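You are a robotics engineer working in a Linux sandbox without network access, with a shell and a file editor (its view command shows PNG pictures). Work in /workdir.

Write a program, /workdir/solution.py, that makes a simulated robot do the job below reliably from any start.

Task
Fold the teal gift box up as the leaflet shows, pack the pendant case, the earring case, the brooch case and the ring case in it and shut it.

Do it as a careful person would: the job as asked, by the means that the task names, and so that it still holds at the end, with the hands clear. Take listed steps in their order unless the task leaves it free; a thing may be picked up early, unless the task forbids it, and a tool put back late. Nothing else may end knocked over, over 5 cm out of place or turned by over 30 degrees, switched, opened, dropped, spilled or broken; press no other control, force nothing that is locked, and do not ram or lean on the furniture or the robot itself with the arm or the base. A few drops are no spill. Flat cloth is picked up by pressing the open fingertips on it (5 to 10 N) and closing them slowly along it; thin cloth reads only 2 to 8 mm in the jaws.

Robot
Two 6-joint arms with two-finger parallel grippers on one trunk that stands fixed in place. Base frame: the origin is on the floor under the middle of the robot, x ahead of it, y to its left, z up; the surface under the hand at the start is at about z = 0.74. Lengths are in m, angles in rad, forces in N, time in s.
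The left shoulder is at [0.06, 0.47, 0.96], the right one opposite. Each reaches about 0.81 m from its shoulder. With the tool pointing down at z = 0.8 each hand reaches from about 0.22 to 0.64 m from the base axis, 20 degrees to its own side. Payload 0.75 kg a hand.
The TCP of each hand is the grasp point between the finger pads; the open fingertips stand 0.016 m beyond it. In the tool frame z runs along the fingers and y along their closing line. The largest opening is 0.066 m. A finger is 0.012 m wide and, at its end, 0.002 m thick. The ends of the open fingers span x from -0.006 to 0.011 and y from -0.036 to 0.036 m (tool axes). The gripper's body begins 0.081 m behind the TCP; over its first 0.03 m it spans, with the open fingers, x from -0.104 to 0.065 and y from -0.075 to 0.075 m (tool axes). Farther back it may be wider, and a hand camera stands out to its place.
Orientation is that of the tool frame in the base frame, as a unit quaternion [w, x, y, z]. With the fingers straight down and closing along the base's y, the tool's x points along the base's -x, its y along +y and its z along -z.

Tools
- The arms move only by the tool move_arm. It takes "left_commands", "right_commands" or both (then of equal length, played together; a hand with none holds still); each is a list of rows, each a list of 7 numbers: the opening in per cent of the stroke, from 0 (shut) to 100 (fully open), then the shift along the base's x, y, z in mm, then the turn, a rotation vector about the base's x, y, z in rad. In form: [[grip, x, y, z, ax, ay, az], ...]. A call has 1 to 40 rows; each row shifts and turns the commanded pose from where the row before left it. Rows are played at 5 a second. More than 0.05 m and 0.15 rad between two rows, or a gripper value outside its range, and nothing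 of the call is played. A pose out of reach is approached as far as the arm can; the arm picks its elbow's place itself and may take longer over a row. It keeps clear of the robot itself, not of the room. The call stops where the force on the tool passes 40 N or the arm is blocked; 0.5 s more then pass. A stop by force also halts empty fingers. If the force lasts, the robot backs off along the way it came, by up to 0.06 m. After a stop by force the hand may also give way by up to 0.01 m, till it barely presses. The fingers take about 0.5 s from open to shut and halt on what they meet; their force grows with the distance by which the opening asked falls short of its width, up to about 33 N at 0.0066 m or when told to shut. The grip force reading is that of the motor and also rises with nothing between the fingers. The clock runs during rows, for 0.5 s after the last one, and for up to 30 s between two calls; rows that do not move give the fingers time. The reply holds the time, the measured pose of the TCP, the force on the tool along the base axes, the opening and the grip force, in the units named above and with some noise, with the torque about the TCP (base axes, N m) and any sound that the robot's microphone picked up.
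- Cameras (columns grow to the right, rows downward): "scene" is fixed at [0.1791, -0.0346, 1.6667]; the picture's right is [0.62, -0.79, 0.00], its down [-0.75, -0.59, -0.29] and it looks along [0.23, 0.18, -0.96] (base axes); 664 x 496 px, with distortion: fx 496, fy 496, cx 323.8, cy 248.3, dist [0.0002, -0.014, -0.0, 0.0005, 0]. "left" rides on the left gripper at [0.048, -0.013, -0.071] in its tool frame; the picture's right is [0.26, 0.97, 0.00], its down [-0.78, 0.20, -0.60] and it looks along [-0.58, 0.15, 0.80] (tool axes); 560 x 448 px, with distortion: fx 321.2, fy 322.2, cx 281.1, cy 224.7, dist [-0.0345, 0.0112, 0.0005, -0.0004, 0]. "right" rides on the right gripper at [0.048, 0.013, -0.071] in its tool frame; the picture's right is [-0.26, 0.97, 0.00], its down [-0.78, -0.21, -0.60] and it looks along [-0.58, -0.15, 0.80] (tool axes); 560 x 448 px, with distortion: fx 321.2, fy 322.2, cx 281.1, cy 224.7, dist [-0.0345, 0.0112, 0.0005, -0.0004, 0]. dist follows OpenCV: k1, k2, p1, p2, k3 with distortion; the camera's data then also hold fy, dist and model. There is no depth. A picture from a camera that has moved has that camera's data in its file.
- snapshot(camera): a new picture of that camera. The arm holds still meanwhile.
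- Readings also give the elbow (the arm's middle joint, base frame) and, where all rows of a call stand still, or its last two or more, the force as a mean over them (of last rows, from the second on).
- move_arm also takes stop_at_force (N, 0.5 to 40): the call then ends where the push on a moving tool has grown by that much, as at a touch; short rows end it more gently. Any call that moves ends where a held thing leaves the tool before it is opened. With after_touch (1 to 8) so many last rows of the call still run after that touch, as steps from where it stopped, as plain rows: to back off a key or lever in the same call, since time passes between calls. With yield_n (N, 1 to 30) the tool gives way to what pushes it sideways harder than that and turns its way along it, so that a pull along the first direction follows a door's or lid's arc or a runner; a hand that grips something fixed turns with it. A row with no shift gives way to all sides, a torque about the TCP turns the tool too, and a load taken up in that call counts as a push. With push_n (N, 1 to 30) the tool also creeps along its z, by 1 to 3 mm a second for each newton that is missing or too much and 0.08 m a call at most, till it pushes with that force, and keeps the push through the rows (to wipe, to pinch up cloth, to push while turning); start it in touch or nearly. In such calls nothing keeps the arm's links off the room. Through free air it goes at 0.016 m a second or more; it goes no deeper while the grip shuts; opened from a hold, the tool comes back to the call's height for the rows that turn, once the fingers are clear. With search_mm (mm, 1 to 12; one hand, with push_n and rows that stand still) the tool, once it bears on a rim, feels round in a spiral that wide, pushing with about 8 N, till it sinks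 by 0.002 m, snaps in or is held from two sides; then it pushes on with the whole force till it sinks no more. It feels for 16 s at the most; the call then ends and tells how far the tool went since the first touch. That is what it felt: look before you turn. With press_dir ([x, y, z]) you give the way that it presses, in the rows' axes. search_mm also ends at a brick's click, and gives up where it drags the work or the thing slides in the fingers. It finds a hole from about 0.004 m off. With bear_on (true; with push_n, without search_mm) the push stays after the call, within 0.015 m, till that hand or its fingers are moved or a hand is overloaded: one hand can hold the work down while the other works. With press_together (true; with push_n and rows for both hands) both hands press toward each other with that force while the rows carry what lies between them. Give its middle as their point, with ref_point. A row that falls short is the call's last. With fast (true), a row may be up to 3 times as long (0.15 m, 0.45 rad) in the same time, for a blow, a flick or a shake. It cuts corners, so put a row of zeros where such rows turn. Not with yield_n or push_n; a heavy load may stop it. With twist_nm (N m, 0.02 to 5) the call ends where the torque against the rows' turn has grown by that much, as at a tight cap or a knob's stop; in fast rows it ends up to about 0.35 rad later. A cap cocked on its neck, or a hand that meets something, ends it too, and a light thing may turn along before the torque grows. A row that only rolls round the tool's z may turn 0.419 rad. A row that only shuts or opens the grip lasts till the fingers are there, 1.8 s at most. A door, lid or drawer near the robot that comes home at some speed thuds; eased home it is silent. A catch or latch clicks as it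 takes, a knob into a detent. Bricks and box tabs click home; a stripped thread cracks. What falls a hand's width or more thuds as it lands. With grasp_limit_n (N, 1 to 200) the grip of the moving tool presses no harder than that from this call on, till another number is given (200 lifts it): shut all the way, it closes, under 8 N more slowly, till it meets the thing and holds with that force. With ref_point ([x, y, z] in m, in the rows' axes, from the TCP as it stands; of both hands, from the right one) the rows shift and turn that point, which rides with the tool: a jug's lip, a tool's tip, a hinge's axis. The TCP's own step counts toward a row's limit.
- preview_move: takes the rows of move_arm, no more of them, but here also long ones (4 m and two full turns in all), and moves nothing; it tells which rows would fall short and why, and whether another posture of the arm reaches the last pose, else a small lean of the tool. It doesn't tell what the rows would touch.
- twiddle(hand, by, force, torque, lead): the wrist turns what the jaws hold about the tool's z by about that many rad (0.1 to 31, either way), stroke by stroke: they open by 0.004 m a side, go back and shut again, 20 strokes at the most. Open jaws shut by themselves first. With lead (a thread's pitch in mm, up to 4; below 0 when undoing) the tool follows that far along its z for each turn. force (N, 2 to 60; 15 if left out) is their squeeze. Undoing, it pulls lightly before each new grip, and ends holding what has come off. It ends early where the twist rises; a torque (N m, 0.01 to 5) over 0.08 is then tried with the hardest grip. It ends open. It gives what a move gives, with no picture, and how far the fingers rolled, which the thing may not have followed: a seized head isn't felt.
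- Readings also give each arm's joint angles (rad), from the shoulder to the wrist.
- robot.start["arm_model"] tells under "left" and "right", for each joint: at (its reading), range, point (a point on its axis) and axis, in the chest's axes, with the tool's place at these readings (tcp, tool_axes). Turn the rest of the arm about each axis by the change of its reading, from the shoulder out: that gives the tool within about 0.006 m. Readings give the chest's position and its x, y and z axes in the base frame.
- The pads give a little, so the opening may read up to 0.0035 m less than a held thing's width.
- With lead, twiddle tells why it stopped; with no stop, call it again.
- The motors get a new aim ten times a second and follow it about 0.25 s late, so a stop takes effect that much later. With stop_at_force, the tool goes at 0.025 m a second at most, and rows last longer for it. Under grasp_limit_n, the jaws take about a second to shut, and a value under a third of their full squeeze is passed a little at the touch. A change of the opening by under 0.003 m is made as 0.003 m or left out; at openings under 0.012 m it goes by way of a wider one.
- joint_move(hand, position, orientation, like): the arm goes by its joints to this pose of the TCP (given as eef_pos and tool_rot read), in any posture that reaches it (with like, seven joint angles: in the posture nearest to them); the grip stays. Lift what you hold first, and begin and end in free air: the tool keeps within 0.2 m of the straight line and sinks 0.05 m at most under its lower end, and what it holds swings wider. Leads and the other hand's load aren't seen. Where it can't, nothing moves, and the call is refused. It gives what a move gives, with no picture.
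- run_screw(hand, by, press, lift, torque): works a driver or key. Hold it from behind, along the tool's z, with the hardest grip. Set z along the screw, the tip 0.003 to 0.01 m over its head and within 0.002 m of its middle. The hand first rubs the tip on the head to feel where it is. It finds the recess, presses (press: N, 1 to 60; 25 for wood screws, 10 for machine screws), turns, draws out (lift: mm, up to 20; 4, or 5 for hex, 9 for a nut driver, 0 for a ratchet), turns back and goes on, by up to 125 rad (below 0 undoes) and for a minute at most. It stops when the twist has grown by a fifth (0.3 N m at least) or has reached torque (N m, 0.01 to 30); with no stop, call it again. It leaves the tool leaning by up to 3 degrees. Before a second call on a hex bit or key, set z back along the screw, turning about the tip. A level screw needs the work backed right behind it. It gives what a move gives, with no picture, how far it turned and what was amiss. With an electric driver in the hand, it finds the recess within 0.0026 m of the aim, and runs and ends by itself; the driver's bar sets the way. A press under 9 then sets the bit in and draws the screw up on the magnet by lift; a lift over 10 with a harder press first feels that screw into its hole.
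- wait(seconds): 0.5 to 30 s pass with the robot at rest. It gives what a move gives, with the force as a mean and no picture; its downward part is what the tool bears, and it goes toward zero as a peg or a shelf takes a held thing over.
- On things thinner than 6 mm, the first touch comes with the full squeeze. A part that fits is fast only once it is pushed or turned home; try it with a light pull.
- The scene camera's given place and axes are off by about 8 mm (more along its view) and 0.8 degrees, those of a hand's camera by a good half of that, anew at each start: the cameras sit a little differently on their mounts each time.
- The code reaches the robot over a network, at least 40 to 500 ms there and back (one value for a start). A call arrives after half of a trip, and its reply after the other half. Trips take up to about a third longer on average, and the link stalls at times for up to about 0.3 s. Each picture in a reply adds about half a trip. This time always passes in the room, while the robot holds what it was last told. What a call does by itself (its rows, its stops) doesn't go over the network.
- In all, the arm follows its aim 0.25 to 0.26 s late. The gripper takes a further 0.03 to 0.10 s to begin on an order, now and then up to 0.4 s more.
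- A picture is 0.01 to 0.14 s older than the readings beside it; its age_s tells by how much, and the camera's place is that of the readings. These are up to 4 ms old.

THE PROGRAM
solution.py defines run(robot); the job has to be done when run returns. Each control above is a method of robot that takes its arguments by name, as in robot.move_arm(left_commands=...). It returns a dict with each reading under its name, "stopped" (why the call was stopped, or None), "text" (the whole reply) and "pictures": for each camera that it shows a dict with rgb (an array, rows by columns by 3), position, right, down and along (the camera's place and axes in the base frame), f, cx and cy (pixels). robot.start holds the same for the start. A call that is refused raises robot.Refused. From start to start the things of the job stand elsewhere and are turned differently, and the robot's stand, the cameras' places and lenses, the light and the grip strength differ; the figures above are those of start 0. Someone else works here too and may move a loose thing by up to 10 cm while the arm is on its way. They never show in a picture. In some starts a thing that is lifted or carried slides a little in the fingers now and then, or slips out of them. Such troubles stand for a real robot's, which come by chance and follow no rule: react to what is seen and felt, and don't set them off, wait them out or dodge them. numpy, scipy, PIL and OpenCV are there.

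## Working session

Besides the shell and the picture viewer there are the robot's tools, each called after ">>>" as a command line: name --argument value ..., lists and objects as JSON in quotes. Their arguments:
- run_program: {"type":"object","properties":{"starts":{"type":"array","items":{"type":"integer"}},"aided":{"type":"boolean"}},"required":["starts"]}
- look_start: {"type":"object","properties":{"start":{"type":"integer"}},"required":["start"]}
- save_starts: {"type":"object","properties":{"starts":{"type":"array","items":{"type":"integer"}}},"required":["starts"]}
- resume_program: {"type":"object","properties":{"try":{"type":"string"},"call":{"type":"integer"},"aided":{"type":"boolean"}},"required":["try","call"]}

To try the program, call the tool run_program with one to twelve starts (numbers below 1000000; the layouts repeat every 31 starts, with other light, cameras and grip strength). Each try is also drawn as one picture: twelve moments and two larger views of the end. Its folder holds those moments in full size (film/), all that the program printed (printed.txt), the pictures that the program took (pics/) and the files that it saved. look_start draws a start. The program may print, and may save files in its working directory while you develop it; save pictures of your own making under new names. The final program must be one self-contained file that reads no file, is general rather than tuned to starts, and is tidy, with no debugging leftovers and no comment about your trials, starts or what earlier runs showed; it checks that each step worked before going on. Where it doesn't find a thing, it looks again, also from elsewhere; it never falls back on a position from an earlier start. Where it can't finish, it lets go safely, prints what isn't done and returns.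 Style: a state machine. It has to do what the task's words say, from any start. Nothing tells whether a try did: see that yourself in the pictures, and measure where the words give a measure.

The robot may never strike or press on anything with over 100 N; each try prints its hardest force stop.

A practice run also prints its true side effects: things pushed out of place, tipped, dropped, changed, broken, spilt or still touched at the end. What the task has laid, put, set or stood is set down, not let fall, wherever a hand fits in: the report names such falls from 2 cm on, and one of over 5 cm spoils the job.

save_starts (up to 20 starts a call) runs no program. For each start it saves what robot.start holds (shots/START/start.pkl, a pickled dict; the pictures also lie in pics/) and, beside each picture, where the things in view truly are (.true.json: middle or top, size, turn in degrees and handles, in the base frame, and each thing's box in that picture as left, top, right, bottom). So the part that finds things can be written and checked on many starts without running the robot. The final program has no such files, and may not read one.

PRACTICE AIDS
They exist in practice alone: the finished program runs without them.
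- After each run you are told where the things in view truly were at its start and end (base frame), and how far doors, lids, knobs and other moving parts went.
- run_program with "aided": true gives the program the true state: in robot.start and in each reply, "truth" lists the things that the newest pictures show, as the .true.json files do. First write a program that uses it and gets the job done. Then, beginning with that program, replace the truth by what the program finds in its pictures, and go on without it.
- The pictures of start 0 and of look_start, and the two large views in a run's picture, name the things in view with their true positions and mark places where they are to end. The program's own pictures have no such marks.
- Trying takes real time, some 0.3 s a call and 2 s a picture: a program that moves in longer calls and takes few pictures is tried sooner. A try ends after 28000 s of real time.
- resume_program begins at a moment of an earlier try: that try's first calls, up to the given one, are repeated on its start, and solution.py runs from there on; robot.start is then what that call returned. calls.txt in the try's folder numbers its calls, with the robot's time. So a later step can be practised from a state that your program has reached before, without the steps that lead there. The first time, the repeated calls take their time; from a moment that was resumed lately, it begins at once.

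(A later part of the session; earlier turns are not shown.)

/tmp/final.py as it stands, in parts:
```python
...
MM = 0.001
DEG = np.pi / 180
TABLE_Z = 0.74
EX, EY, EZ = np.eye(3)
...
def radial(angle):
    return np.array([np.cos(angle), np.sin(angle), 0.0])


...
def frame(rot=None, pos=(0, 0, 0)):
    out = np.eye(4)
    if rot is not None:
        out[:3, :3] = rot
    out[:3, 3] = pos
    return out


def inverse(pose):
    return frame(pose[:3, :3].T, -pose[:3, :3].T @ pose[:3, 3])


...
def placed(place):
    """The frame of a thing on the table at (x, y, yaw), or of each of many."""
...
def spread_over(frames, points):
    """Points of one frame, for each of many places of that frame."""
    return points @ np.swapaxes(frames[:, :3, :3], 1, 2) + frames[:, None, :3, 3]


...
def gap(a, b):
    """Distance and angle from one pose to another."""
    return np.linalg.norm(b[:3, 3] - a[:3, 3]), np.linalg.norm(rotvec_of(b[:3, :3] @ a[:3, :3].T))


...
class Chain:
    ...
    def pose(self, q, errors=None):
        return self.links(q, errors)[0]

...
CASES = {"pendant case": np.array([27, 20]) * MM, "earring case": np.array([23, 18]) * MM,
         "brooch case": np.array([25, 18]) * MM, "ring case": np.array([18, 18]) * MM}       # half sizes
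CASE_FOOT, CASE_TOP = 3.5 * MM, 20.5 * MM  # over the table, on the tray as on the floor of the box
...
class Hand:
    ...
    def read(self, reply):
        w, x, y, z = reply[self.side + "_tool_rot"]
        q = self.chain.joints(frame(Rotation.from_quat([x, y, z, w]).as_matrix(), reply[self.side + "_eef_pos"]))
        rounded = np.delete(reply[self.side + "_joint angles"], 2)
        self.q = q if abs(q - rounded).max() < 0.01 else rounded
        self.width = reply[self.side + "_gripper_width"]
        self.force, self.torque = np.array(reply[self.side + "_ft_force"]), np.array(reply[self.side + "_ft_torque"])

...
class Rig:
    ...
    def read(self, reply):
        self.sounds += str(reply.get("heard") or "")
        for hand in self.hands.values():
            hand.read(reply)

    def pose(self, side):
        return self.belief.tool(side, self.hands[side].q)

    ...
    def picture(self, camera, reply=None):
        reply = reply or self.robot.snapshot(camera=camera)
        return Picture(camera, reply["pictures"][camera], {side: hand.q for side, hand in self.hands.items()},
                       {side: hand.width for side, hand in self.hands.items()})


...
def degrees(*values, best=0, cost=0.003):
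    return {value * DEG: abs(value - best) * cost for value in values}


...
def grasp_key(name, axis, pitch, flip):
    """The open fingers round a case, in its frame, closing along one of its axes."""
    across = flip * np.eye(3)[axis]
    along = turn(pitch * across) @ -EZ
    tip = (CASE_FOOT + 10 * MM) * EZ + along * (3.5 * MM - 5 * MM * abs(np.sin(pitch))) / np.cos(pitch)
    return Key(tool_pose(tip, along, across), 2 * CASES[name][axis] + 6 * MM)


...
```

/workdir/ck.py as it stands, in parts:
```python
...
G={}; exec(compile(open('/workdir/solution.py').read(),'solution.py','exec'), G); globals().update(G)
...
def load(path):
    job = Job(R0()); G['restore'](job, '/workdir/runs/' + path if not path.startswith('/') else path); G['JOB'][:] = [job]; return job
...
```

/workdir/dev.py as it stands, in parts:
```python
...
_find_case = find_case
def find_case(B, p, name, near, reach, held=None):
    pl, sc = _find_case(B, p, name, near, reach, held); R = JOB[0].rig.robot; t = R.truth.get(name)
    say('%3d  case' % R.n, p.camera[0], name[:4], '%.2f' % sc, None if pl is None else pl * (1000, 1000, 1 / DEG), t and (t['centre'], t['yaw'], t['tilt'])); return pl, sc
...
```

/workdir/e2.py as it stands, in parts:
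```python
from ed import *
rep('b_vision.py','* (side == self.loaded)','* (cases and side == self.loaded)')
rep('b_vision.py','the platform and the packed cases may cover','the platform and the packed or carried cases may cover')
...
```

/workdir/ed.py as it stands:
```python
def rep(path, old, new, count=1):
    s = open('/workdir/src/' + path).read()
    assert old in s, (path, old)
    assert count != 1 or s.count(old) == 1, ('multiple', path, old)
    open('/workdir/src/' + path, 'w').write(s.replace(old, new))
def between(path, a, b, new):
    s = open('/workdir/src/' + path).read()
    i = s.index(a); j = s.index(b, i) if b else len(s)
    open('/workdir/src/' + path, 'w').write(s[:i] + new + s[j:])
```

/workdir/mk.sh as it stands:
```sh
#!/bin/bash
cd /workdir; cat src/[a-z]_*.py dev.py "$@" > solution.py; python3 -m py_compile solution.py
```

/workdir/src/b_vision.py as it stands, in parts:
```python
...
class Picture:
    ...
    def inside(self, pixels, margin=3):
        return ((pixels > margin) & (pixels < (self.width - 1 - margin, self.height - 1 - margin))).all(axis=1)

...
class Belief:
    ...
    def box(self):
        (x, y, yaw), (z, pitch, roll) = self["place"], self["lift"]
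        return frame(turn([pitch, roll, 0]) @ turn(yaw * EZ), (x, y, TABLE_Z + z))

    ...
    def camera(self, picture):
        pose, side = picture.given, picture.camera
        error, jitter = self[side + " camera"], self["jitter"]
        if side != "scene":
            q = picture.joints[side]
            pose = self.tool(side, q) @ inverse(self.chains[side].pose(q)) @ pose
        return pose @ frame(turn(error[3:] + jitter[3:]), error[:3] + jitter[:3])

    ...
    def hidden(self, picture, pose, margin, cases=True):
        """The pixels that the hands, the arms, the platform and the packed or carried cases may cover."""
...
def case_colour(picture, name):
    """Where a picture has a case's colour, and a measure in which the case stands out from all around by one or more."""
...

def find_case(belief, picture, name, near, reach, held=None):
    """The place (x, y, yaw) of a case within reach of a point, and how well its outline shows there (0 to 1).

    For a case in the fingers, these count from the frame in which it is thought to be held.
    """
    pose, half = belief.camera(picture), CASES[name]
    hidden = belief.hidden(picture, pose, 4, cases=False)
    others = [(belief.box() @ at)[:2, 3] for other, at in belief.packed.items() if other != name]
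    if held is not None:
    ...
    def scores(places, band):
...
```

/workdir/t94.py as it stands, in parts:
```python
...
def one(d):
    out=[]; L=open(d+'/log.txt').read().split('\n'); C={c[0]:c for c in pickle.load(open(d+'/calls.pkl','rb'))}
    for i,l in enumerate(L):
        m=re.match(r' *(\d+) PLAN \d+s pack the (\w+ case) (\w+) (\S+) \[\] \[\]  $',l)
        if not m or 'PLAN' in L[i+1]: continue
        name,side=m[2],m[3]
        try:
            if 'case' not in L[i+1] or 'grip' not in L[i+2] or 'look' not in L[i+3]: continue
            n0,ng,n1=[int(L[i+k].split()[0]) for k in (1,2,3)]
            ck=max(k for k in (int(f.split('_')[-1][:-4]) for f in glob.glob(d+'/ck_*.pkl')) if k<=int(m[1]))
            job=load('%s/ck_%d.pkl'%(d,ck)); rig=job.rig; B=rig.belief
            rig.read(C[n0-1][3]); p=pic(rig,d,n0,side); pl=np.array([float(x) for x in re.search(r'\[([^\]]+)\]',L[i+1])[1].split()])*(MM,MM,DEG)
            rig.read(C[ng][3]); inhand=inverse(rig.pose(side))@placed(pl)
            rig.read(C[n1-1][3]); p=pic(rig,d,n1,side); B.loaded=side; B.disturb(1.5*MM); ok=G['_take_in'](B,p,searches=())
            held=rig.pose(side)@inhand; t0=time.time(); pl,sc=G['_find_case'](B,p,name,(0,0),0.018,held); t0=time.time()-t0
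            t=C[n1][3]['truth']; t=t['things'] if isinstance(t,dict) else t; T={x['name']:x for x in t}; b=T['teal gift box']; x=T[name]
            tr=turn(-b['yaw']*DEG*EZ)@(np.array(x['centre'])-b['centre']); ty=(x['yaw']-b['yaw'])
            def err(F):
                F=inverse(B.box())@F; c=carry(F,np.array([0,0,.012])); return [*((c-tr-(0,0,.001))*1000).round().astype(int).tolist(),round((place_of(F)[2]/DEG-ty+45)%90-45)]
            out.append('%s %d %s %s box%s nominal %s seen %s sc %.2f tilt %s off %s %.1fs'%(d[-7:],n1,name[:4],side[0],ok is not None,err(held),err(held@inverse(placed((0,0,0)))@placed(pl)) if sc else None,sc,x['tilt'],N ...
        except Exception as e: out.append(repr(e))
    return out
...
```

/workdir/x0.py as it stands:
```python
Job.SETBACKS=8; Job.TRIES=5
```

```bash
cd /workdir; cat > e3.py <<'EOF'
from ed import *
between('b_vision.py','def find_case(',None,'''class CaseSight:
    """What a picture shows of one case, with the places of the case counted from some frame."""

    NORMALS = np.repeat([EX, -EX, EY, -EY], 6, axis=0)

    def __init__(self, belief, picture, name, origin=np.eye(4)):
        self.picture, self.pose = picture, inverse(origin) @ belief.camera(picture)
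        self.hidden = belief.hidden(picture, belief.camera(picture), 4, cases=False)
        self.coloured, self.measure = case_colour(picture, name)
        self.coloured &= ~self.hidden
        along = np.tile(np.linspace(-0.8, 0.8, 6), 4)[:, None] * np.cross(EZ, self.NORMALS)
        self.outline = (self.NORMALS + along) * (*CASES[name], 0) + CASE_TOP * EZ

    def pixels(self, points):
        """Where points fall in the picture, and whether it has the case's colour there."""
        spots, depth = self.picture.pixels(self.pose, points.reshape(-1, 3))
        shown = self.picture.inside(spots) & (depth > 0.03) & self.picture.at(self.coloured, spots)
        return spots.reshape(*points.shape[:-1], 2), shown.reshape(points.shape[:-1])

    def contrasts(self, places, band):
        """How well each point of the outline shows, up to 1, with the case at each of these places."""
        at, frames = self.picture.at, placed(places)
        inner, outer = (spread_over(frames, self.outline + s * band * self.NORMALS) for s in (-1, 1))
        facing = ((outer - inner) * (self.pose[:3, 3] - outer)).sum(axis=2) > 0
        outer[facing, 2] -= CASE_TOP - CASE_FOOT
        (inner, coloured), (outer, _) = self.pixels(inner), self.pixels(outer)
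        contrast = np.clip(at(self.measure, inner) - at(self.measure, outer), -0.3, 1)
        return contrast * (coloured & ~at(self.hidden, outer) & ~(at(self.coloured, outer) & (contrast < 0.3)))

    def refine(self, places, points=slice(None)):
        """The one among some places, close together, at which these points of the outline show best, and how well."""
        values = sum(self.contrasts(places, band * MM)[:, points].mean(axis=1) for band in (1.5, 3))
        return np.average(places, axis=0, weights=np.exp(20 * (values - values.max()))), values.max() / 2


def find_case(belief, picture, name, near, reach):
    """The place (x, y, yaw) of a case within reach of a point, and how well its outline shows there (0 to 1)."""
    sight = CaseSight(belief, picture, name)
    others = [(belief.box() @ at)[:2, 3] for other, at in belief.packed.items() if other != name]
    steps = np.arange(-reach, reach, 3 * MM)
    spots = np.array(list(product(steps + near[0], steps + near[1], [TABLE_Z + CASE_TOP])))
    spots = spots[(cdist(spots[:, :2], np.reshape(others, (-1, 2))) > 0.025).all(axis=1)]
    ring = np.array([radial(angle) for angle in np.arange(8) * np.pi / 4]) * 13 * MM
    spots = spots[sight.pixels(spots[:, None] + ring)[1].sum(axis=1) >= 5]
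    if not len(spots):
        return None, 0.0
    trials = [np.c_[spots[:, :2], np.full(len(spots), yaw)] for yaw in np.arange(0, 180, 12) * DEG]
    score, place = max((values.max(), tuple(places[values.argmax()]))
                       for places in trials for values in [sight.contrasts(places, 3.5 * MM).mean(axis=1)])
    return sight.refine(place + np.array(list(product(range(-4, 5), repeat=3))) * (MM, MM, 2.5 * DEG))[0], score


def find_slide(belief, picture, name, held, along):
    """How far a case has slid from the frame in which it was held, along this axis of it; and how well that shows."""
    sight = CaseSight(belief, picture, name, held @ inverse(placed((0, 0, 0))))
    return sight.refine(np.arange(-30, 31)[:, None] * MM * along, abs(sight.NORMALS @ along) > 0.5)
''')
EOF
python3 e3.py; sed -i 's/^def find_case(B, p, name, near, reach, held=None):/def find_case(B, p, name, near, reach):/; s/_find_case(B, p, name, near, reach, held);/_find_case(B, p, name, near, reach);/' dev.py; ./mk.sh x0.py
python3 - <<'EOF'
s=open('/workdir/t94.py').read()
s=s.replace("inhand=inverse(rig.pose(side))@placed(pl)","""T0=rig.pose(side); ac=T0[:3,1]; a=np.arctan2(ac[1],ac[0]); pl[2]+=(a-pl[2]+np.pi/4)%(np.pi/2)-np.pi/4
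            axis=int(abs(np.sin(a-pl[2]))>0.5); pitch=np.arcsin(-T0[:3,2]@np.cross(EZ,ac)); cands=[grasp_key(name,axis,pt*DEG,fl).pose for pt in (0,-15,15,-28,28,-40,40) for fl in (1,-1)]
            gp=min(cands,key=lambda g:gap(placed(pl)@g,T0)[1]); inhand=inverse(gp); along=abs(np.cross(EZ,gp[:3,1])).round(); pitch=round(np.degrees(np.arcsin(gp[2,0])))""")
s=s.replace("pl,sc=G['_find_case'](B,p,name,(0,0),0.018,held)","pl,sc=find_slide(B,p,name,held,along); cv2.imwrite('/tmp/h_%s_%d.jpg'%(d.split('/')[-1],n1),p.rgb[...,::-1])")
s=s.replace("%.1fs'%(","p%d'%(").replace(".round(),t0))",".round(),pitch))")
open('/workdir/t94.py','w').write(s)
EOF
OMP_NUM_THREADS=1 timeout 200 python3 t94.py | uniq
```

```text
tart101 575 pend r boxTrue nominal [1, 3, -1, -1] seen [1, 5, -2, -1] sc 0.91 tilt 1 off [ 0. -1.  0.] p-28
tart101 597 earr r boxTrue nominal [1, 2, -1, 1] seen [1, -1, -1, 1] sc 1.00 tilt 0 off [0. 3. 0.] p-15
tart101 643 broo r boxTrue nominal [2, 1, 0, 1] seen [2, 1, 0, 1] sc 1.00 tilt 0 off [0. 0. 0.] p28
tart101 664 ring r boxTrue nominal [1, -1, -3, 1] seen [1, 4, -3, 1] sc 0.92 tilt 0 off [ 0. -4.  0.] p-28
tart121 566 pend r boxTrue nominal [0, 2, -2, 0] seen [0, 6, -2, 0] sc 0.87 tilt 0 off [ 0. -4.  0.] p-28
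tart121 600 earr r boxFalse nominal [-62, 20, 1, 3] seen [-62, 30, 1, 3] sc 0.92 tilt 1 off [  0. -10.   0.] p40
tart121 644 earr r boxFalse nominal [1, 6, 1, 0] seen [1, 2, 1, 0] sc 0.82 tilt 1 off [ 0. -4.  0.] p-40
tart121 670 broo r boxFalse nominal [-1, 2, -3, 0] seen [-1, 4, -3, 0] sc 0.71 tilt 0 off [0. 2. 0.] p-28
tart121 696 ring r boxFalse nominal [0, 1, -2, 0] seen [0, -3, -2, 0] sc 0.70 tilt 0 off [ 0. -4.  0.] p-28
start39 578 pend r boxTrue nominal [1, 6, 0, 1] seen [1, -1, 0, 1] sc 1.00 tilt 1 off [0. 7. 0.] p-28
start39 617 earr r boxTrue nominal [-1, 1, -2, 1] seen [-1, 3, -2, 1] sc 0.92 tilt 0 off [ 0. -2.  0.] p-28
start39 639 broo r boxTrue nominal [0, 2, -1, 1] seen [0, 4, -1, 1] sc 0.92 tilt 1 off [0. 2. 0.] p-28
start39 663 ring r boxFalse nominal [-34, 39, -4, 5] seen [-34, 41, -4, 5] sc 1.00 tilt 1 off [0. 3. 0.] p28
start39 708 ring r boxFalse nominal [1, 30, -1, -5] seen [1, 30, -1, -5] sc 1.00 tilt 1 off [-0.  0.  0.] p28
start39 737 ring r boxTrue nominal [0, -1, -4, 1] seen [0, 5, -4, 1] sc 0.92 tilt 0 off [6. 0. 0.] p-28
start41 570 pend r boxTrue nominal [1, 2, -2, 1] seen [1, 3, -2, 1] sc 0.99 tilt 0 off [ 0. -1.  0.] p-15
start41 592 earr r boxFalse nominal [0, 1, -2, 0] seen [-3, 1, -2, 0] sc 0.92 tilt 0 off [-3.  0.  0.] p-28
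start41 628 broo r boxTrue nominal [1, 1, 1, 1] seen [1, -2, 1, 1] sc 1.00 tilt 1 off [0. 3. 0.] p-15
start41 651 ring r boxTrue nominal [1, 1, 1, 0] seen [1, -3, 1, 0] sc 0.96 tilt 0 off [0. 4. 0.] p-28
start42 573 pend r boxTrue nominal [1, 0, -2, 0] seen [1, 4, -2, 0] sc 0.92 tilt 0 off [0. 5. 0.] p-28
start42 595 earr r boxTrue nominal [0, 4, 2, 0] seen [0, -5, 2, 0] sc 1.00 tilt 1 off [0. 8. 0.] p-28
start42 631 broo r boxTrue nominal [1, 0, -1, 0] seen [1, 0, -1, 0] sc 1.00 tilt 1 off [0. 0. 0.] p-15
start42 650 ring r boxTrue nominal [1, 0, -1, -1] seen [1, 0, -1, -1] sc 1.00 tilt 0 off [-0.  0.  0.] p28
start43 681 pend r boxTrue nominal [0, 0, 0, -1] seen [0, -1, 0, -1] sc 1.00 tilt 0 off [0. 1. 0.] p-15
start43 706 earr r boxTrue nominal [0, 1, -1, 0] seen [0, 1, -1, 0] sc 0.95 tilt 0 off [ 0. -0.  0.] p-15
start43 725 broo r boxTrue nominal [-1, 1, -3, 0] seen [-1, 5, -3, 0] sc 0.77 tilt 1 off [ 0. -4.  0.] p-28
start43 749 ring r boxTrue nominal [-2, 2, -2, 0] seen [-2, 3, -2, 0] sc 0.92 tilt 1 off [1. 0. 0.] p-28
start60 547 pend r boxTrue nominal [-2, -4, 0, -1] seen [-2, 0, 0, -1] sc 0.92 tilt 1 off [0. 4. 0.] p-15
start60 570 earr r boxTrue nominal [-1, -3, 2, -1] seen [-1, -2, 2, -1] sc 0.92 tilt 0 off [0. 1. 0.] p-28
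start60 604 broo r boxTrue nominal [0, 3, 2, 0] seen [0, -3, 2, 0] sc 1.00 tilt 1 off [0. 6. 0.] p-28
start60 626 ring r boxTrue nominal [1, 3, 0, -1] seen [1, -2, 0, -1] sc 1.00 tilt 1 off [0. 5. 0.] p-28
start63 565 pend r boxTrue nominal [1, -1, 1, 1] seen [1, -2, 1, 1] sc 0.94 tilt 0 off [0. 1. 0.] p-28
start63 590 earr r boxTrue nominal [-1, -2, 0, -1] seen [-1, -1, 0, -1] sc 0.92 tilt 0 off [ 0. -1.  0.] p-28
start63 624 broo r boxTrue nominal [0, 0, -1, -2] seen [0, 0, -1, -2] sc 0.92 tilt 0 off [ 0. -0.  0.] p-28
start63 649 ring r boxTrue nominal [1, -2, -3, 0] seen [1, 5, -3, 0] sc 0.92 tilt 0 off [ 0. -7.  0.] p-28
start69 567 pend r boxTrue nominal [1, 25, -2, 5] seen [1, 0, -1, 5] sc 0.82 tilt 1 off [ 0. 25.  0.] p-15
start69 592 earr l boxFalse nominal [1, -1, 1, -1] seen [-1, -1, 1, -1] sc 1.00 tilt 0 off [3. 0. 0.] p-15
start69 629 broo r boxFalse nominal [1, 0, -2, 0] seen [1, -3, -2, 0] sc 1.00 tilt 1 off [ 0. -2.  0.] p15
start69 654 ring l boxFalse nominal [0, -2, 5, 0] seen [12, -2, 5, 0] sc 0.42 tilt 1 off [12.  0.  0.] p-28

start90 581 pend r boxTrue nominal [0, 1, 2, 0] seen [0, -7, 2, 0] sc 1.00 tilt 1 off [0. 7. 0.] p-28
start90 641 earr r boxFalse nominal [-54, 17, 0, -4] seen [-54, 25, -1, -4] sc 0.96 tilt 1 off [ 0. -8.  0.] p40
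start90 682 earr r boxFalse nominal [-2, 13, -4, 0] seen [-2, -4, -4, 0] sc 0.64 tilt 5 off [  0. -17.   0.] p-40
start90 708 broo r boxFalse nominal [3, 0, 0, 0] seen [0, 0, 0, 0] sc 1.00 tilt 0 off [-3.  0.  0.] p-15
start90 734 ring r boxFalse nominal [2, 1, 1, 1] seen [-3, 1, 1, 1] sc 1.00 tilt 0 off [0. 5. 0.] p-28
start96 619 pend l boxFalse nominal [1, 0, 0, 0] seen [-1, 0, 0, 0] sc 0.96 tilt 1 off [1. 0. 0.] p28
start96 647 earr l boxTrue nominal [1, 4, -1, 0] seen [1, 2, -1, 0] sc 1.00 tilt 0 off [0. 2. 0.] p0
start96 686 broo r boxFalse nominal [-1, -1, -2, -1] seen [-3, -1, -2, -1] sc 1.00 tilt 0 off [-2.  0.  0.] p-28
start96 713 broo r boxFalse nominal [-3, -1, 0, 1] seen [-1, -1, 0, 1] sc 1.00 tilt 0 off [2. 0. 0.] p-28
start96 756 broo r boxTrue nominal [0, -2, -4, 0] seen [0, -5, -4, 0] sc 0.76 tilt 0 off [0. 3. 0.] p-28
start96 781 ring l boxFalse nominal [-33, 0, 0, -7] seen [-33, -1, 0, -7] sc 1.00 tilt 1 off [1. 0. 0.] p28
start96 810 ring l boxFalse nominal [-1, -1, -4, 0] seen [-1, 11, -4, 0] sc 0.17 tilt 1 off [ 0. 12.  0.] p-28
start96 840 ring l boxFalse nominal [-82, 0, -1, -26] seen [-82, -3, -1, -26] sc 0.92 tilt 0 off [ 0. -2.  0.] p28
start96 871 ring l boxFalse nominal [2, 3, -3, 2] seen [2, 0, -3, 2] sc 0.54 tilt 1 off [3. 0. 0.] p28
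start69 680 pend l boxFalse nominal [2, -5, -1, 0] seen [2, 0, -1, 0] sc 1.00 tilt 1 off [ 0. -5.  0.] p0
[ WARN:0@1.270] global loadsave.cpp:1063 imwrite_ Unsupported depth image for selected encoder is fallbacked to CV_8U.
[ WARN:0@1.298] global loadsave.cpp:1063 imwrite_ Unsupported depth image for selected encoder is fallbacked to CV_8U.
[ WARN:0@1.515] global loadsave.cpp:1063 imwrite_ Unsupported depth image for selected encoder is fallbacked to CV_8U.
[ WARN:0@1.519] global loadsave.cpp:1063 imwrite_ Unsupported depth image for selected encoder is fallbacked to CV_8U.
[ WARN:0@1.659] global loadsave.cpp:1063 imwrite_ Unsupported depth image for selected encoder is fallbacked to CV_8U.
[ WARN:0@1.871] global loadsave.cpp:1063 imwrite_ Unsupported depth image for selected encoder is fallbacked to CV_8U.
```

```bash
cd /workdir; cat > e4.py <<'EOF'
from ed import *
rep('b_vision.py','''    def contrasts(self, places, band):
        """How well each point of the outline shows, up to 1, with the case at each of these places."""
        at, frames = self.picture.at, placed(places)
''','''    def scores(self, frames, band):
        """How well the outline shows, up to 1, with the case in each of these frames."""
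        at = self.picture.at
''')
between('b_vision.py','        return contrast * (coloured','def find_case(','''        return (contrast * (coloured & ~at(self.hidden, outer) & ~(at(self.coloured, outer) & (contrast < 0.3)))).mean(axis=1)

    def weights(self, frames, bands):
        """How likely the case is in each of some frames that lie close together, and the best score among them."""
        values = sum(self.scores(frames, band * MM) for band in bands)
        return np.exp(20 * (values - values.max())), values.max() / len(bands)


''')
between('b_vision.py','    score, place = max((values.max(), tuple(places[values.argmax()]))',None,'''    score, place = max((values.max(), tuple(places[values.argmax()]))
                       for places in trials for values in [sight.scores(placed(places), 3.5 * MM)])
    places = place + np.array(list(product(range(-4, 5), repeat=3))) * (MM, MM, 2.5 * DEG)
    return np.average(places, axis=0, weights=sight.weights(placed(places), (1.5, 3))[0]), score


def find_slide(belief, picture, name, held, along):
    """How a case is shifted from the frame in which it should be held, and how well that shows.

    It can slide along this axis of it and up or down, and a little to either side.
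    """
    ways = np.array(list(product(range(-30, 31), range(-6, 7), (-1.5, 0, 1.5)))) * MM
    shifts = ways @ [along, EZ, np.cross(EZ, along)]
    frames = np.tile(np.eye(4), (len(shifts), 1, 1))
    frames[:, :3, 3] = shifts
    weights, score = CaseSight(belief, picture, name, held).weights(frames, BANDS)
    weights /= (1 + (ways[:, 0] / 0.004) ** 2) * np.exp((ways[:, 1] / 0.004) ** 2)
    return np.average(shifts, axis=0, weights=weights), score
BANDS=(0.5,1,2,3)
''')
EOF
python3 e4.py; ./mk.sh x0.py
python3 - <<'EOF'
s=open('/workdir/t94.py').read()
s=s.replace("; cv2.imwrite('/tmp/h_%s_%d.jpg'%(d.split('/')[-1],n1),p.rgb[...,::-1])","").replace("held@inverse(placed((0,0,0)))@placed(pl)","held@frame(pos=pl)").replace("pl*(1000,1000,1/DEG)","pl*1000")
open('/workdir/t94.py','w').write(s)
EOF
OMP_NUM_THREADS=1 timeout 200 python3 t94.py | uniq | sed 's/nominal//; s/tilt//; s/, / /g'
```

```text
tart101 575 pend r boxTrue  [1 3 -1 -1] seen [1 3 -1 -1] sc 0.52  1 off [-0.  0.  0.] p-28
tart101 597 earr r boxTrue  [1 2 -1 1] seen [1 0 -2 1] sc 0.60  0 off [ 0.  3. -0.] p-15
tart101 643 broo r boxTrue  [2 1 0 1] seen [0 1 0 1] sc 0.65  0 off [-1.  0. -1.] p28
tart101 664 ring r boxTrue  [1 -1 -3 1] seen [1 1 -2 1] sc 0.51  0 off [ 0. -2.  1.] p-28
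tart121 566 pend r boxTrue  [0 2 -2 0] seen [0 5 -1 0] sc 0.54  0 off [-0. -3.  1.] p-28
tart121 600 earr r boxFalse  [-62 20 1 3] seen [-62 31 0 3] sc 0.72  1 off [  0. -11.  -0.] p40
tart121 644 earr r boxFalse  [1 6 1 0] seen [1 0 0 0] sc 0.44  1 off [ 0. -6. -1.] p-40
tart121 670 broo r boxFalse  [-1 2 -3 0] seen [-1 -1 0 0] sc 0.56  0 off [ 0. -3.  3.] p-28
tart121 696 ring r boxFalse  [0 1 -2 0] seen [0 -2 0 0] sc 0.50  0 off [ 0. -3.  2.] p-28
start39 578 pend r boxTrue  [1 6 0 1] seen [1 3 -2 1] sc 0.58  1 off [ 0.  3. -2.] p-28
start39 617 earr r boxTrue  [-1 1 -2 1] seen [0 0 0 1] sc 0.47  0 off [-0.  1.  1.] p-28
start39 639 broo r boxTrue  [0 2 -1 1] seen [0 2 0 1] sc 0.49  1 off [ 0. -0.  1.] p-28
start39 663 ring r boxFalse  [-34 39 -4 5] seen [-35 42 -2 5] sc 0.64  1 off [-1.  3.  2.] p28
start39 708 ring r boxFalse  [1 30 -1 -5] seen [0 30 -2 -5] sc 0.64  1 off [-0. -1. -0.] p28
start39 737 ring r boxTrue  [0 -1 -4 1] seen [0 1 -2 1] sc 0.47  0 off [ 2. -1.  2.] p-28
start41 570 pend r boxTrue  [1 2 -2 1] seen [1 0 0 1] sc 0.58  0 off [0. 1. 2.] p-15
start41 592 earr r boxFalse  [0 1 -2 0] seen [3 0 1 0] sc 0.49  0 off [ 3. -1.  3.] p-28
start41 628 broo r boxTrue  [1 1 1 1] seen [0 -1 0 1] sc 0.61  1 off [ 1.  2. -1.] p-15
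start41 651 ring r boxTrue  [1 1 1 0] seen [1 0 0 0] sc 0.48  0 off [ 0.  2. -1.] p-28
start42 573 pend r boxTrue  [1 0 -2 0] seen [2 3 -2 0] sc 0.53  0 off [1. 4. 0.] p-28
start42 595 earr r boxTrue  [0 4 2 0] seen [-1 -1 1 0] sc 0.57  1 off [ 0.  5. -2.] p-28
start42 631 broo r boxTrue  [1 0 -1 0] seen [-1 -3 1 0] sc 0.61  1 off [-1. -2.  3.] p-15
start42 650 ring r boxTrue  [1 0 -1 -1] seen [1 0 0 -1] sc 0.65  0 off [-0. -0.  2.] p28
start43 681 pend r boxTrue  [0 0 0 -1] seen [0 1 -2 -1] sc 0.62  0 off [-1. -1. -2.] p-15
start43 706 earr r boxTrue  [0 1 -1 0] seen [0 -3 2 0] sc 0.55  0 off [0. 4. 3.] p-15
start43 725 broo r boxTrue  [-1 1 -3 0] seen [-1 1 0 0] sc 0.52  1 off [-0. -0.  3.] p-28
start43 749 ring r boxTrue  [-2 2 -2 0] seen [-1 -2 -3 0] sc 0.46  1 off [-4. -0. -1.] p-28
start60 547 pend r boxTrue  [-2 -4 0 -1] seen [-2 -3 2 -1] sc 0.54  1 off [0. 1. 2.] p-15
start60 570 earr r boxTrue  [-1 -3 2 -1] seen [-1 -1 1 -1] sc 0.48  0 off [-0.  2. -1.] p-28
start60 604 broo r boxTrue  [0 3 2 0] seen [0 -1 1 0] sc 0.58  1 off [-0.  4. -1.] p-28
start60 626 ring r boxTrue  [1 3 0 -1] seen [0 -3 1 -1] sc 0.55  1 off [0. 7. 1.] p-28
start63 565 pend r boxTrue  [1 -1 1 1] seen [0 -2 1 1] sc 0.53  0 off [1. 1. 0.] p-28
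start63 590 earr r boxTrue  [-1 -2 0 -1] seen [-2 -2 0 -1] sc 0.48  0 off [1. 0. 0.] p-28
start63 624 broo r boxTrue  [0 0 -1 -2] seen [-1 0 0 -2] sc 0.51  0 off [1. 1. 0.] p-28
start63 649 ring r boxTrue  [1 -2 -3 0] seen [1 1 -1 0] sc 0.50  0 off [ 0. -2.  2.] p-28
start69 567 pend r boxTrue  [1 25 -2 5] seen [-1 -1 -1 5] sc 0.63  1 off [ 1. 26.  0.] p-15
start69 592 earr l boxFalse  [1 -1 1 -1] seen [-2 -2 2 -1] sc 0.63  0 off [3. 1. 1.] p-15
start69 629 broo r boxFalse  [1 0 -2 0] seen [0 -2 -1 0] sc 0.60  1 off [-1. -2.  1.] p15
start69 654 ring l boxFalse  [0 -2 5 0] seen [11 -2 2 0] sc 0.25  1 off [11.  1. -3.] p-28

start90 581 pend r boxTrue  [0 1 2 0] seen [1 2 -2 0] sc 0.64  1 off [-1. -1. -4.] p-28
start90 641 earr r boxFalse  [-54 17 0 -4] seen [-54 25 0 -4] sc 0.75  1 off [-0. -8.  0.] p40
start90 682 earr r boxFalse  [-2 13 -4 0] seen [-3 2 -1 0] sc 0.42  5 off [ -0. -11.   3.] p-40
start90 708 broo r boxFalse  [3 0 0 0] seen [0 0 0 0] sc 0.71  0 off [-3. -0.  0.] p-15
start90 734 ring r boxFalse  [2 1 1 1] seen [-2 0 0 1] sc 0.54  0 off [-1.  4. -1.] p-28
start96 619 pend l boxFalse  [1 0 0 0] seen [0 -1 -1 0] sc 0.59  1 off [ 1.  1. -1.] p28
start96 647 earr l boxTrue  [1 4 -1 0] seen [1 -1 1 0] sc 0.62  0 off [0. 4. 3.] p0
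start96 686 broo r boxFalse  [-1 -1 -2 -1] seen [1 -3 0 -1] sc 0.64  0 off [ 2. -1.  2.] p-28
start96 713 broo r boxFalse  [-3 -1 0 1] seen [1 -2 0 1] sc 0.65  0 off [ 4. -1.  1.] p-28
start96 756 broo r boxTrue  [0 -2 -4 0] seen [0 0 0 0] sc 0.50  0 off [-0. -1.  4.] p-28
start96 781 ring l boxFalse  [-33 0 0 -7] seen [-33 -1 1 -7] sc 0.62  1 off [ 1. -0.  1.] p28
start96 810 ring l boxFalse  [-1 -1 -4 0] seen [-2 5 -7 0] sc 0.13  1 off [-1.  6. -4.] p-28
start96 840 ring l boxFalse  [-82 0 -1 -26] seen [-82 -2 0 -26] sc 0.56  0 off [-0. -2.  2.] p28
start96 871 ring l boxFalse  [2 3 -3 2] seen [1 0 -1 2] sc 0.37  1 off [ 3. -0.  2.] p28
start69 680 pend l boxFalse  [2 -5 -1 0] seen [1 0 -1 0] sc 0.65  1 off [ 1. -5.  0.] p0
```

```bash
cd /workdir; cat > t95.py <<'EOF'
import sys,pickle,numpy as np
from scipy.spatial.transform import Rotation as R
for run,a,b in (('088_start39',652,668),('088_start96',771,783),('088_start121',590,602),('088_start90',630,643)):
    C=pickle.load(open('runs/%s/calls.pkl'%run,'rb')); print(run)
    for n,name,kw,rep in C:
        if not a<=n<=b or name=='snapshot': continue
        t=rep.get('truth'); t=t['things'] if isinstance(t,dict) else t or []; now={x['name']:x for x in t}; B=now.get('teal gift box',{}); L=now.get('teal gift box lid',{})
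        s=[k[:-9] for k in kw if k.endswith('_commands')]
        if not s: continue
        s=s[0]; q=rep[s+'_tool_rot']; M=R.from_quat(q[1:]+q[:1]).as_matrix()
        print(' ',n,s[0],len(kw[s+'_commands']),B.get('centre'),B.get('yaw'),'lid',L.get('centre'),'tcp',np.round(rep[s+'_eef_pos'],3),'z',M[:,2].round(1),'x',M[:,0].round(1),'elb',np.round(rep[s+'_elbow'],2))
EOF
python3 t95.py
```

```text
088_start39
  653 r 19 [0.381, 0.061, 0.741] -42.0 lid None tcp [ 0.35  -0.137  0.935] z [-0.   0.8 -0.6] x [-0.5  0.5  0.7] elb [ 0.16 -0.42  1.25]
  655 r 20 [0.381, 0.061, 0.741] -42.0 lid None tcp [ 0.396 -0.129  0.822] z [-0.5 -0.1 -0.9] x [-0.9 -0.1  0.5] elb [ 0.27 -0.29  1.09]
  657 r 2 [0.381, 0.061, 0.741] -42.0 lid None tcp [ 0.399 -0.128  0.787] z [-0.5 -0.1 -0.9] x [-0.9 -0.1  0.5] elb [ 0.28 -0.29  1.07]
  658 r 1 [0.381, 0.061, 0.741] -42.0 lid None tcp [ 0.399 -0.129  0.784] z [-0.5 -0.1 -0.9] x [-0.9 -0.1  0.5] elb [ 0.28 -0.29  1.07]
  659 r 3 [0.381, 0.061, 0.741] -42.0 lid None tcp [ 0.399 -0.129  0.762] z [-0.5 -0.1 -0.9] x [-0.9 -0.1  0.5] elb [ 0.28 -0.29  1.06]
  660 r 1 [0.381, 0.061, 0.741] -42.0 lid None tcp [ 0.4   -0.128  0.761] z [-0.5 -0.1 -0.9] x [-0.9 -0.1  0.5] elb [ 0.28 -0.29  1.06]
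  661 r 40 [0.383, 0.115, 0.741] -38.0 lid [0.48, 0.237, 0.789] tcp [0.376 0.062 0.813] z [ 0.2  0.3 -0.9] x [0.9 0.4 0.3] elb [ 0.19 -0.24  1.11]
  662 r 6 [0.383, 0.115, 0.741] -38.0 lid [0.48, 0.237, 0.789] tcp [0.372 0.087 0.81 ] z [ 0.3  0.3 -0.9] x [0.6 0.7 0.5] elb [ 0.18 -0.23  1.1 ]
  664 r 4 [0.383, 0.115, 0.741] -38.0 lid [0.48, 0.237, 0.789] tcp [0.37  0.088 0.885] z [ 0.3  0.3 -0.9] x [0.6 0.7 0.4] elb [ 0.18 -0.24  1.12]
  667 r 40 [0.383, 0.115, 0.741] -38.0 lid None tcp [ 0.397 -0.118  0.819] z [-0.4 -0.1 -0.9] x [-0.8 -0.3  0.4] elb [ 0.27 -0.29  1.09]
  668 r 5 [0.383, 0.115, 0.741] -38.0 lid None tcp [ 0.4   -0.128  0.766] z [-0.5 -0.1 -0.9] x [-0.9 -0.1  0.5] elb [ 0.28 -0.29  1.06]
088_start96
  771 l 34 [0.301, 0.128, 0.741] -47.0 lid None tcp [ 0.42  -0.047  0.824] z [ 0.5 -0.  -0.9] x [0.9 0.  0.5] elb [0.19 0.22 1.07]
  773 l 2 [0.301, 0.128, 0.741] -47.0 lid None tcp [ 0.417 -0.048  0.784] z [ 0.4 -0.  -0.9] x [0.9 0.  0.4] elb [0.2  0.21 1.05]
  774 l 1 [0.301, 0.128, 0.741] -47.0 lid None tcp [ 0.418 -0.046  0.783] z [ 0.4 -0.  -0.9] x [0.9 0.  0.4] elb [0.2  0.21 1.05]
  775 l 1 [0.301, 0.128, 0.741] -47.0 lid None tcp [ 0.42  -0.046  0.784] z [ 0.4 -0.  -0.9] x [0.9 0.  0.4] elb [0.2  0.21 1.05]
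  776 l 1 [0.301, 0.128, 0.741] -47.0 lid None tcp [ 0.42  -0.046  0.785] z [ 0.4 -0.  -0.9] x [0.9 0.  0.4] elb [0.2  0.21 1.05]
  777 l 3 [0.301, 0.128, 0.741] -47.0 lid None tcp [ 0.419 -0.047  0.764] z [ 0.4 -0.  -0.9] x [0.9 0.  0.4] elb [0.2  0.21 1.04]
  778 l 1 [0.301, 0.128, 0.741] -47.0 lid None tcp [ 0.42  -0.048  0.764] z [ 0.5 -0.  -0.9] x [0.9 0.  0.5] elb [0.2  0.21 1.04]
  779 l 40 [0.281, 0.151, 0.741] -54.0 lid None tcp [0.298 0.11  0.817] z [-0.2 -0.3 -0.9] x [-0.9 -0.2  0.3] elb [0.19 0.33 1.2 ]
  780 l 7 [0.281, 0.151, 0.741] -54.0 lid [0.405, 0.242, 0.793] tcp [0.278 0.136 0.816] z [-0.3 -0.4 -0.9] x [-0.6 -0.6  0.5] elb [0.19 0.35 1.21]
  782 l 4 [0.281, 0.151, 0.741] -54.0 lid [0.405, 0.242, 0.793] tcp [0.278 0.137 0.897] z [-0.3 -0.3 -0.9] x [-0.6 -0.7  0.5] elb [0.16 0.38 1.23]
088_start121
  590 r 35 [0.362, 0.026, 0.741] -4.0 lid [0.374, 0.18, 0.793] tcp [ 0.597 -0.064  0.818] z [ 0.6  0.2 -0.8] x [0.7 0.3 0.6] elb [ 0.27 -0.28  1.08]
  592 r 2 [0.362, 0.026, 0.741] -4.0 lid [0.374, 0.18, 0.793] tcp [ 0.596 -0.064  0.779] z [ 0.6  0.1 -0.8] x [0.7 0.3 0.6] elb [ 0.27 -0.28  1.06]
  593 r 1 [0.362, 0.026, 0.741] -4.0 lid [0.374, 0.18, 0.793] tcp [ 0.6   -0.061  0.786] z [ 0.6  0.2 -0.8] x [0.7 0.3 0.7] elb [ 0.27 -0.27  1.06]
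  594 r 1 [0.362, 0.026, 0.741] -4.0 lid [0.374, 0.18, 0.793] tcp [ 0.6   -0.061  0.79 ] z [ 0.6  0.2 -0.7] x [0.7 0.3 0.7] elb [ 0.27 -0.28  1.07]
  595 r 1 [0.362, 0.026, 0.741] -4.0 lid [0.374, 0.18, 0.793] tcp [ 0.598 -0.067  0.783] z [ 0.6  0.1 -0.8] x [0.7 0.3 0.6] elb [ 0.27 -0.28  1.07]
  596 r 3 [0.362, 0.026, 0.741] -4.0 lid [0.374, 0.18, 0.793] tcp [ 0.599 -0.068  0.764] z [ 0.6  0.1 -0.8] x [0.7 0.3 0.6] elb [ 0.28 -0.28  1.06]
  597 r 1 [0.362, 0.026, 0.741] -4.0 lid [0.374, 0.18, 0.793] tcp [ 0.6   -0.066  0.764] z [ 0.6  0.2 -0.8] x [0.7 0.3 0.7] elb [ 0.28 -0.28  1.05]
  598 r 40 [0.349, 0.034, 0.741] -3.0 lid None tcp [0.456 0.007 0.808] z [ 0.2  0.5 -0.8] x [-1.   0.  -0.2] elb [ 0.23 -0.28  1.13]
  599 r 18 [0.302, 0.058, 0.741] -1.0 lid None tcp [0.386 0.039 0.806] z [ 0.   0.6 -0.8] x [-0.   0.8  0.6] elb [ 0.22 -0.27  1.13]
  601 r 4 [0.302, 0.058, 0.741] -1.0 lid None tcp [0.389 0.039 0.883] z [ 0.   0.6 -0.8] x [-0.   0.8  0.6] elb [ 0.21 -0.29  1.16]
088_start90
  631 r 12 [0.358, 0.027, 0.741] 6.0 lid [0.343, 0.179, 0.796] tcp [ 0.599 -0.066  0.818] z [ 0.6  0.1 -0.8] x [0.7 0.3 0.6] elb [ 0.27 -0.28  1.08]
  633 r 2 [0.358, 0.027, 0.741] 6.0 lid [0.343, 0.179, 0.796] tcp [ 0.6   -0.065  0.784] z [ 0.6  0.1 -0.8] x [0.7 0.3 0.6] elb [ 0.27 -0.28  1.07]
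  634 r 1 [0.358, 0.027, 0.741] 6.0 lid [0.343, 0.179, 0.796] tcp [ 0.601 -0.063  0.782] z [ 0.6  0.1 -0.8] x [0.7 0.3 0.6] elb [ 0.27 -0.28  1.06]
  635 r 1 [0.358, 0.027, 0.741] 6.0 lid [0.343, 0.179, 0.796] tcp [ 0.599 -0.061  0.784] z [ 0.6  0.2 -0.8] x [0.7 0.3 0.6] elb [ 0.27 -0.28  1.06]
  636 r 1 [0.358, 0.027, 0.741] 6.0 lid [0.343, 0.179, 0.796] tcp [ 0.601 -0.061  0.785] z [ 0.6  0.2 -0.8] x [0.7 0.3 0.7] elb [ 0.27 -0.28  1.06]
  637 r 3 [0.358, 0.027, 0.741] 6.0 lid [0.343, 0.179, 0.796] tcp [ 0.601 -0.062  0.763] z [ 0.6  0.2 -0.8] x [0.7 0.3 0.7] elb [ 0.28 -0.27  1.05]
  638 r 1 [0.358, 0.027, 0.741] 6.0 lid [0.343, 0.179, 0.796] tcp [ 0.602 -0.061  0.763] z [ 0.6  0.2 -0.8] x [0.7 0.3 0.7] elb [ 0.28 -0.27  1.05]
  639 r 40 [0.337, 0.035, 0.741] 4.0 lid None tcp [0.446 0.01  0.807] z [ 0.1  0.5 -0.9] x [-1.  -0.  -0.2] elb [ 0.24 -0.28  1.12]
  640 r 17 [0.302, 0.051, 0.741] 2.0 lid None tcp [0.38  0.043 0.807] z [-0.1  0.6 -0.8] x [-0.1  0.8  0.6] elb [ 0.23 -0.27  1.12]
  642 r 5 [0.302, 0.051, 0.741] 2.0 lid None tcp [0.381 0.044 0.884] z [-0.1  0.6 -0.8] x [-0.1  0.8  0.6] elb [ 0.21 -0.29  1.15]
```

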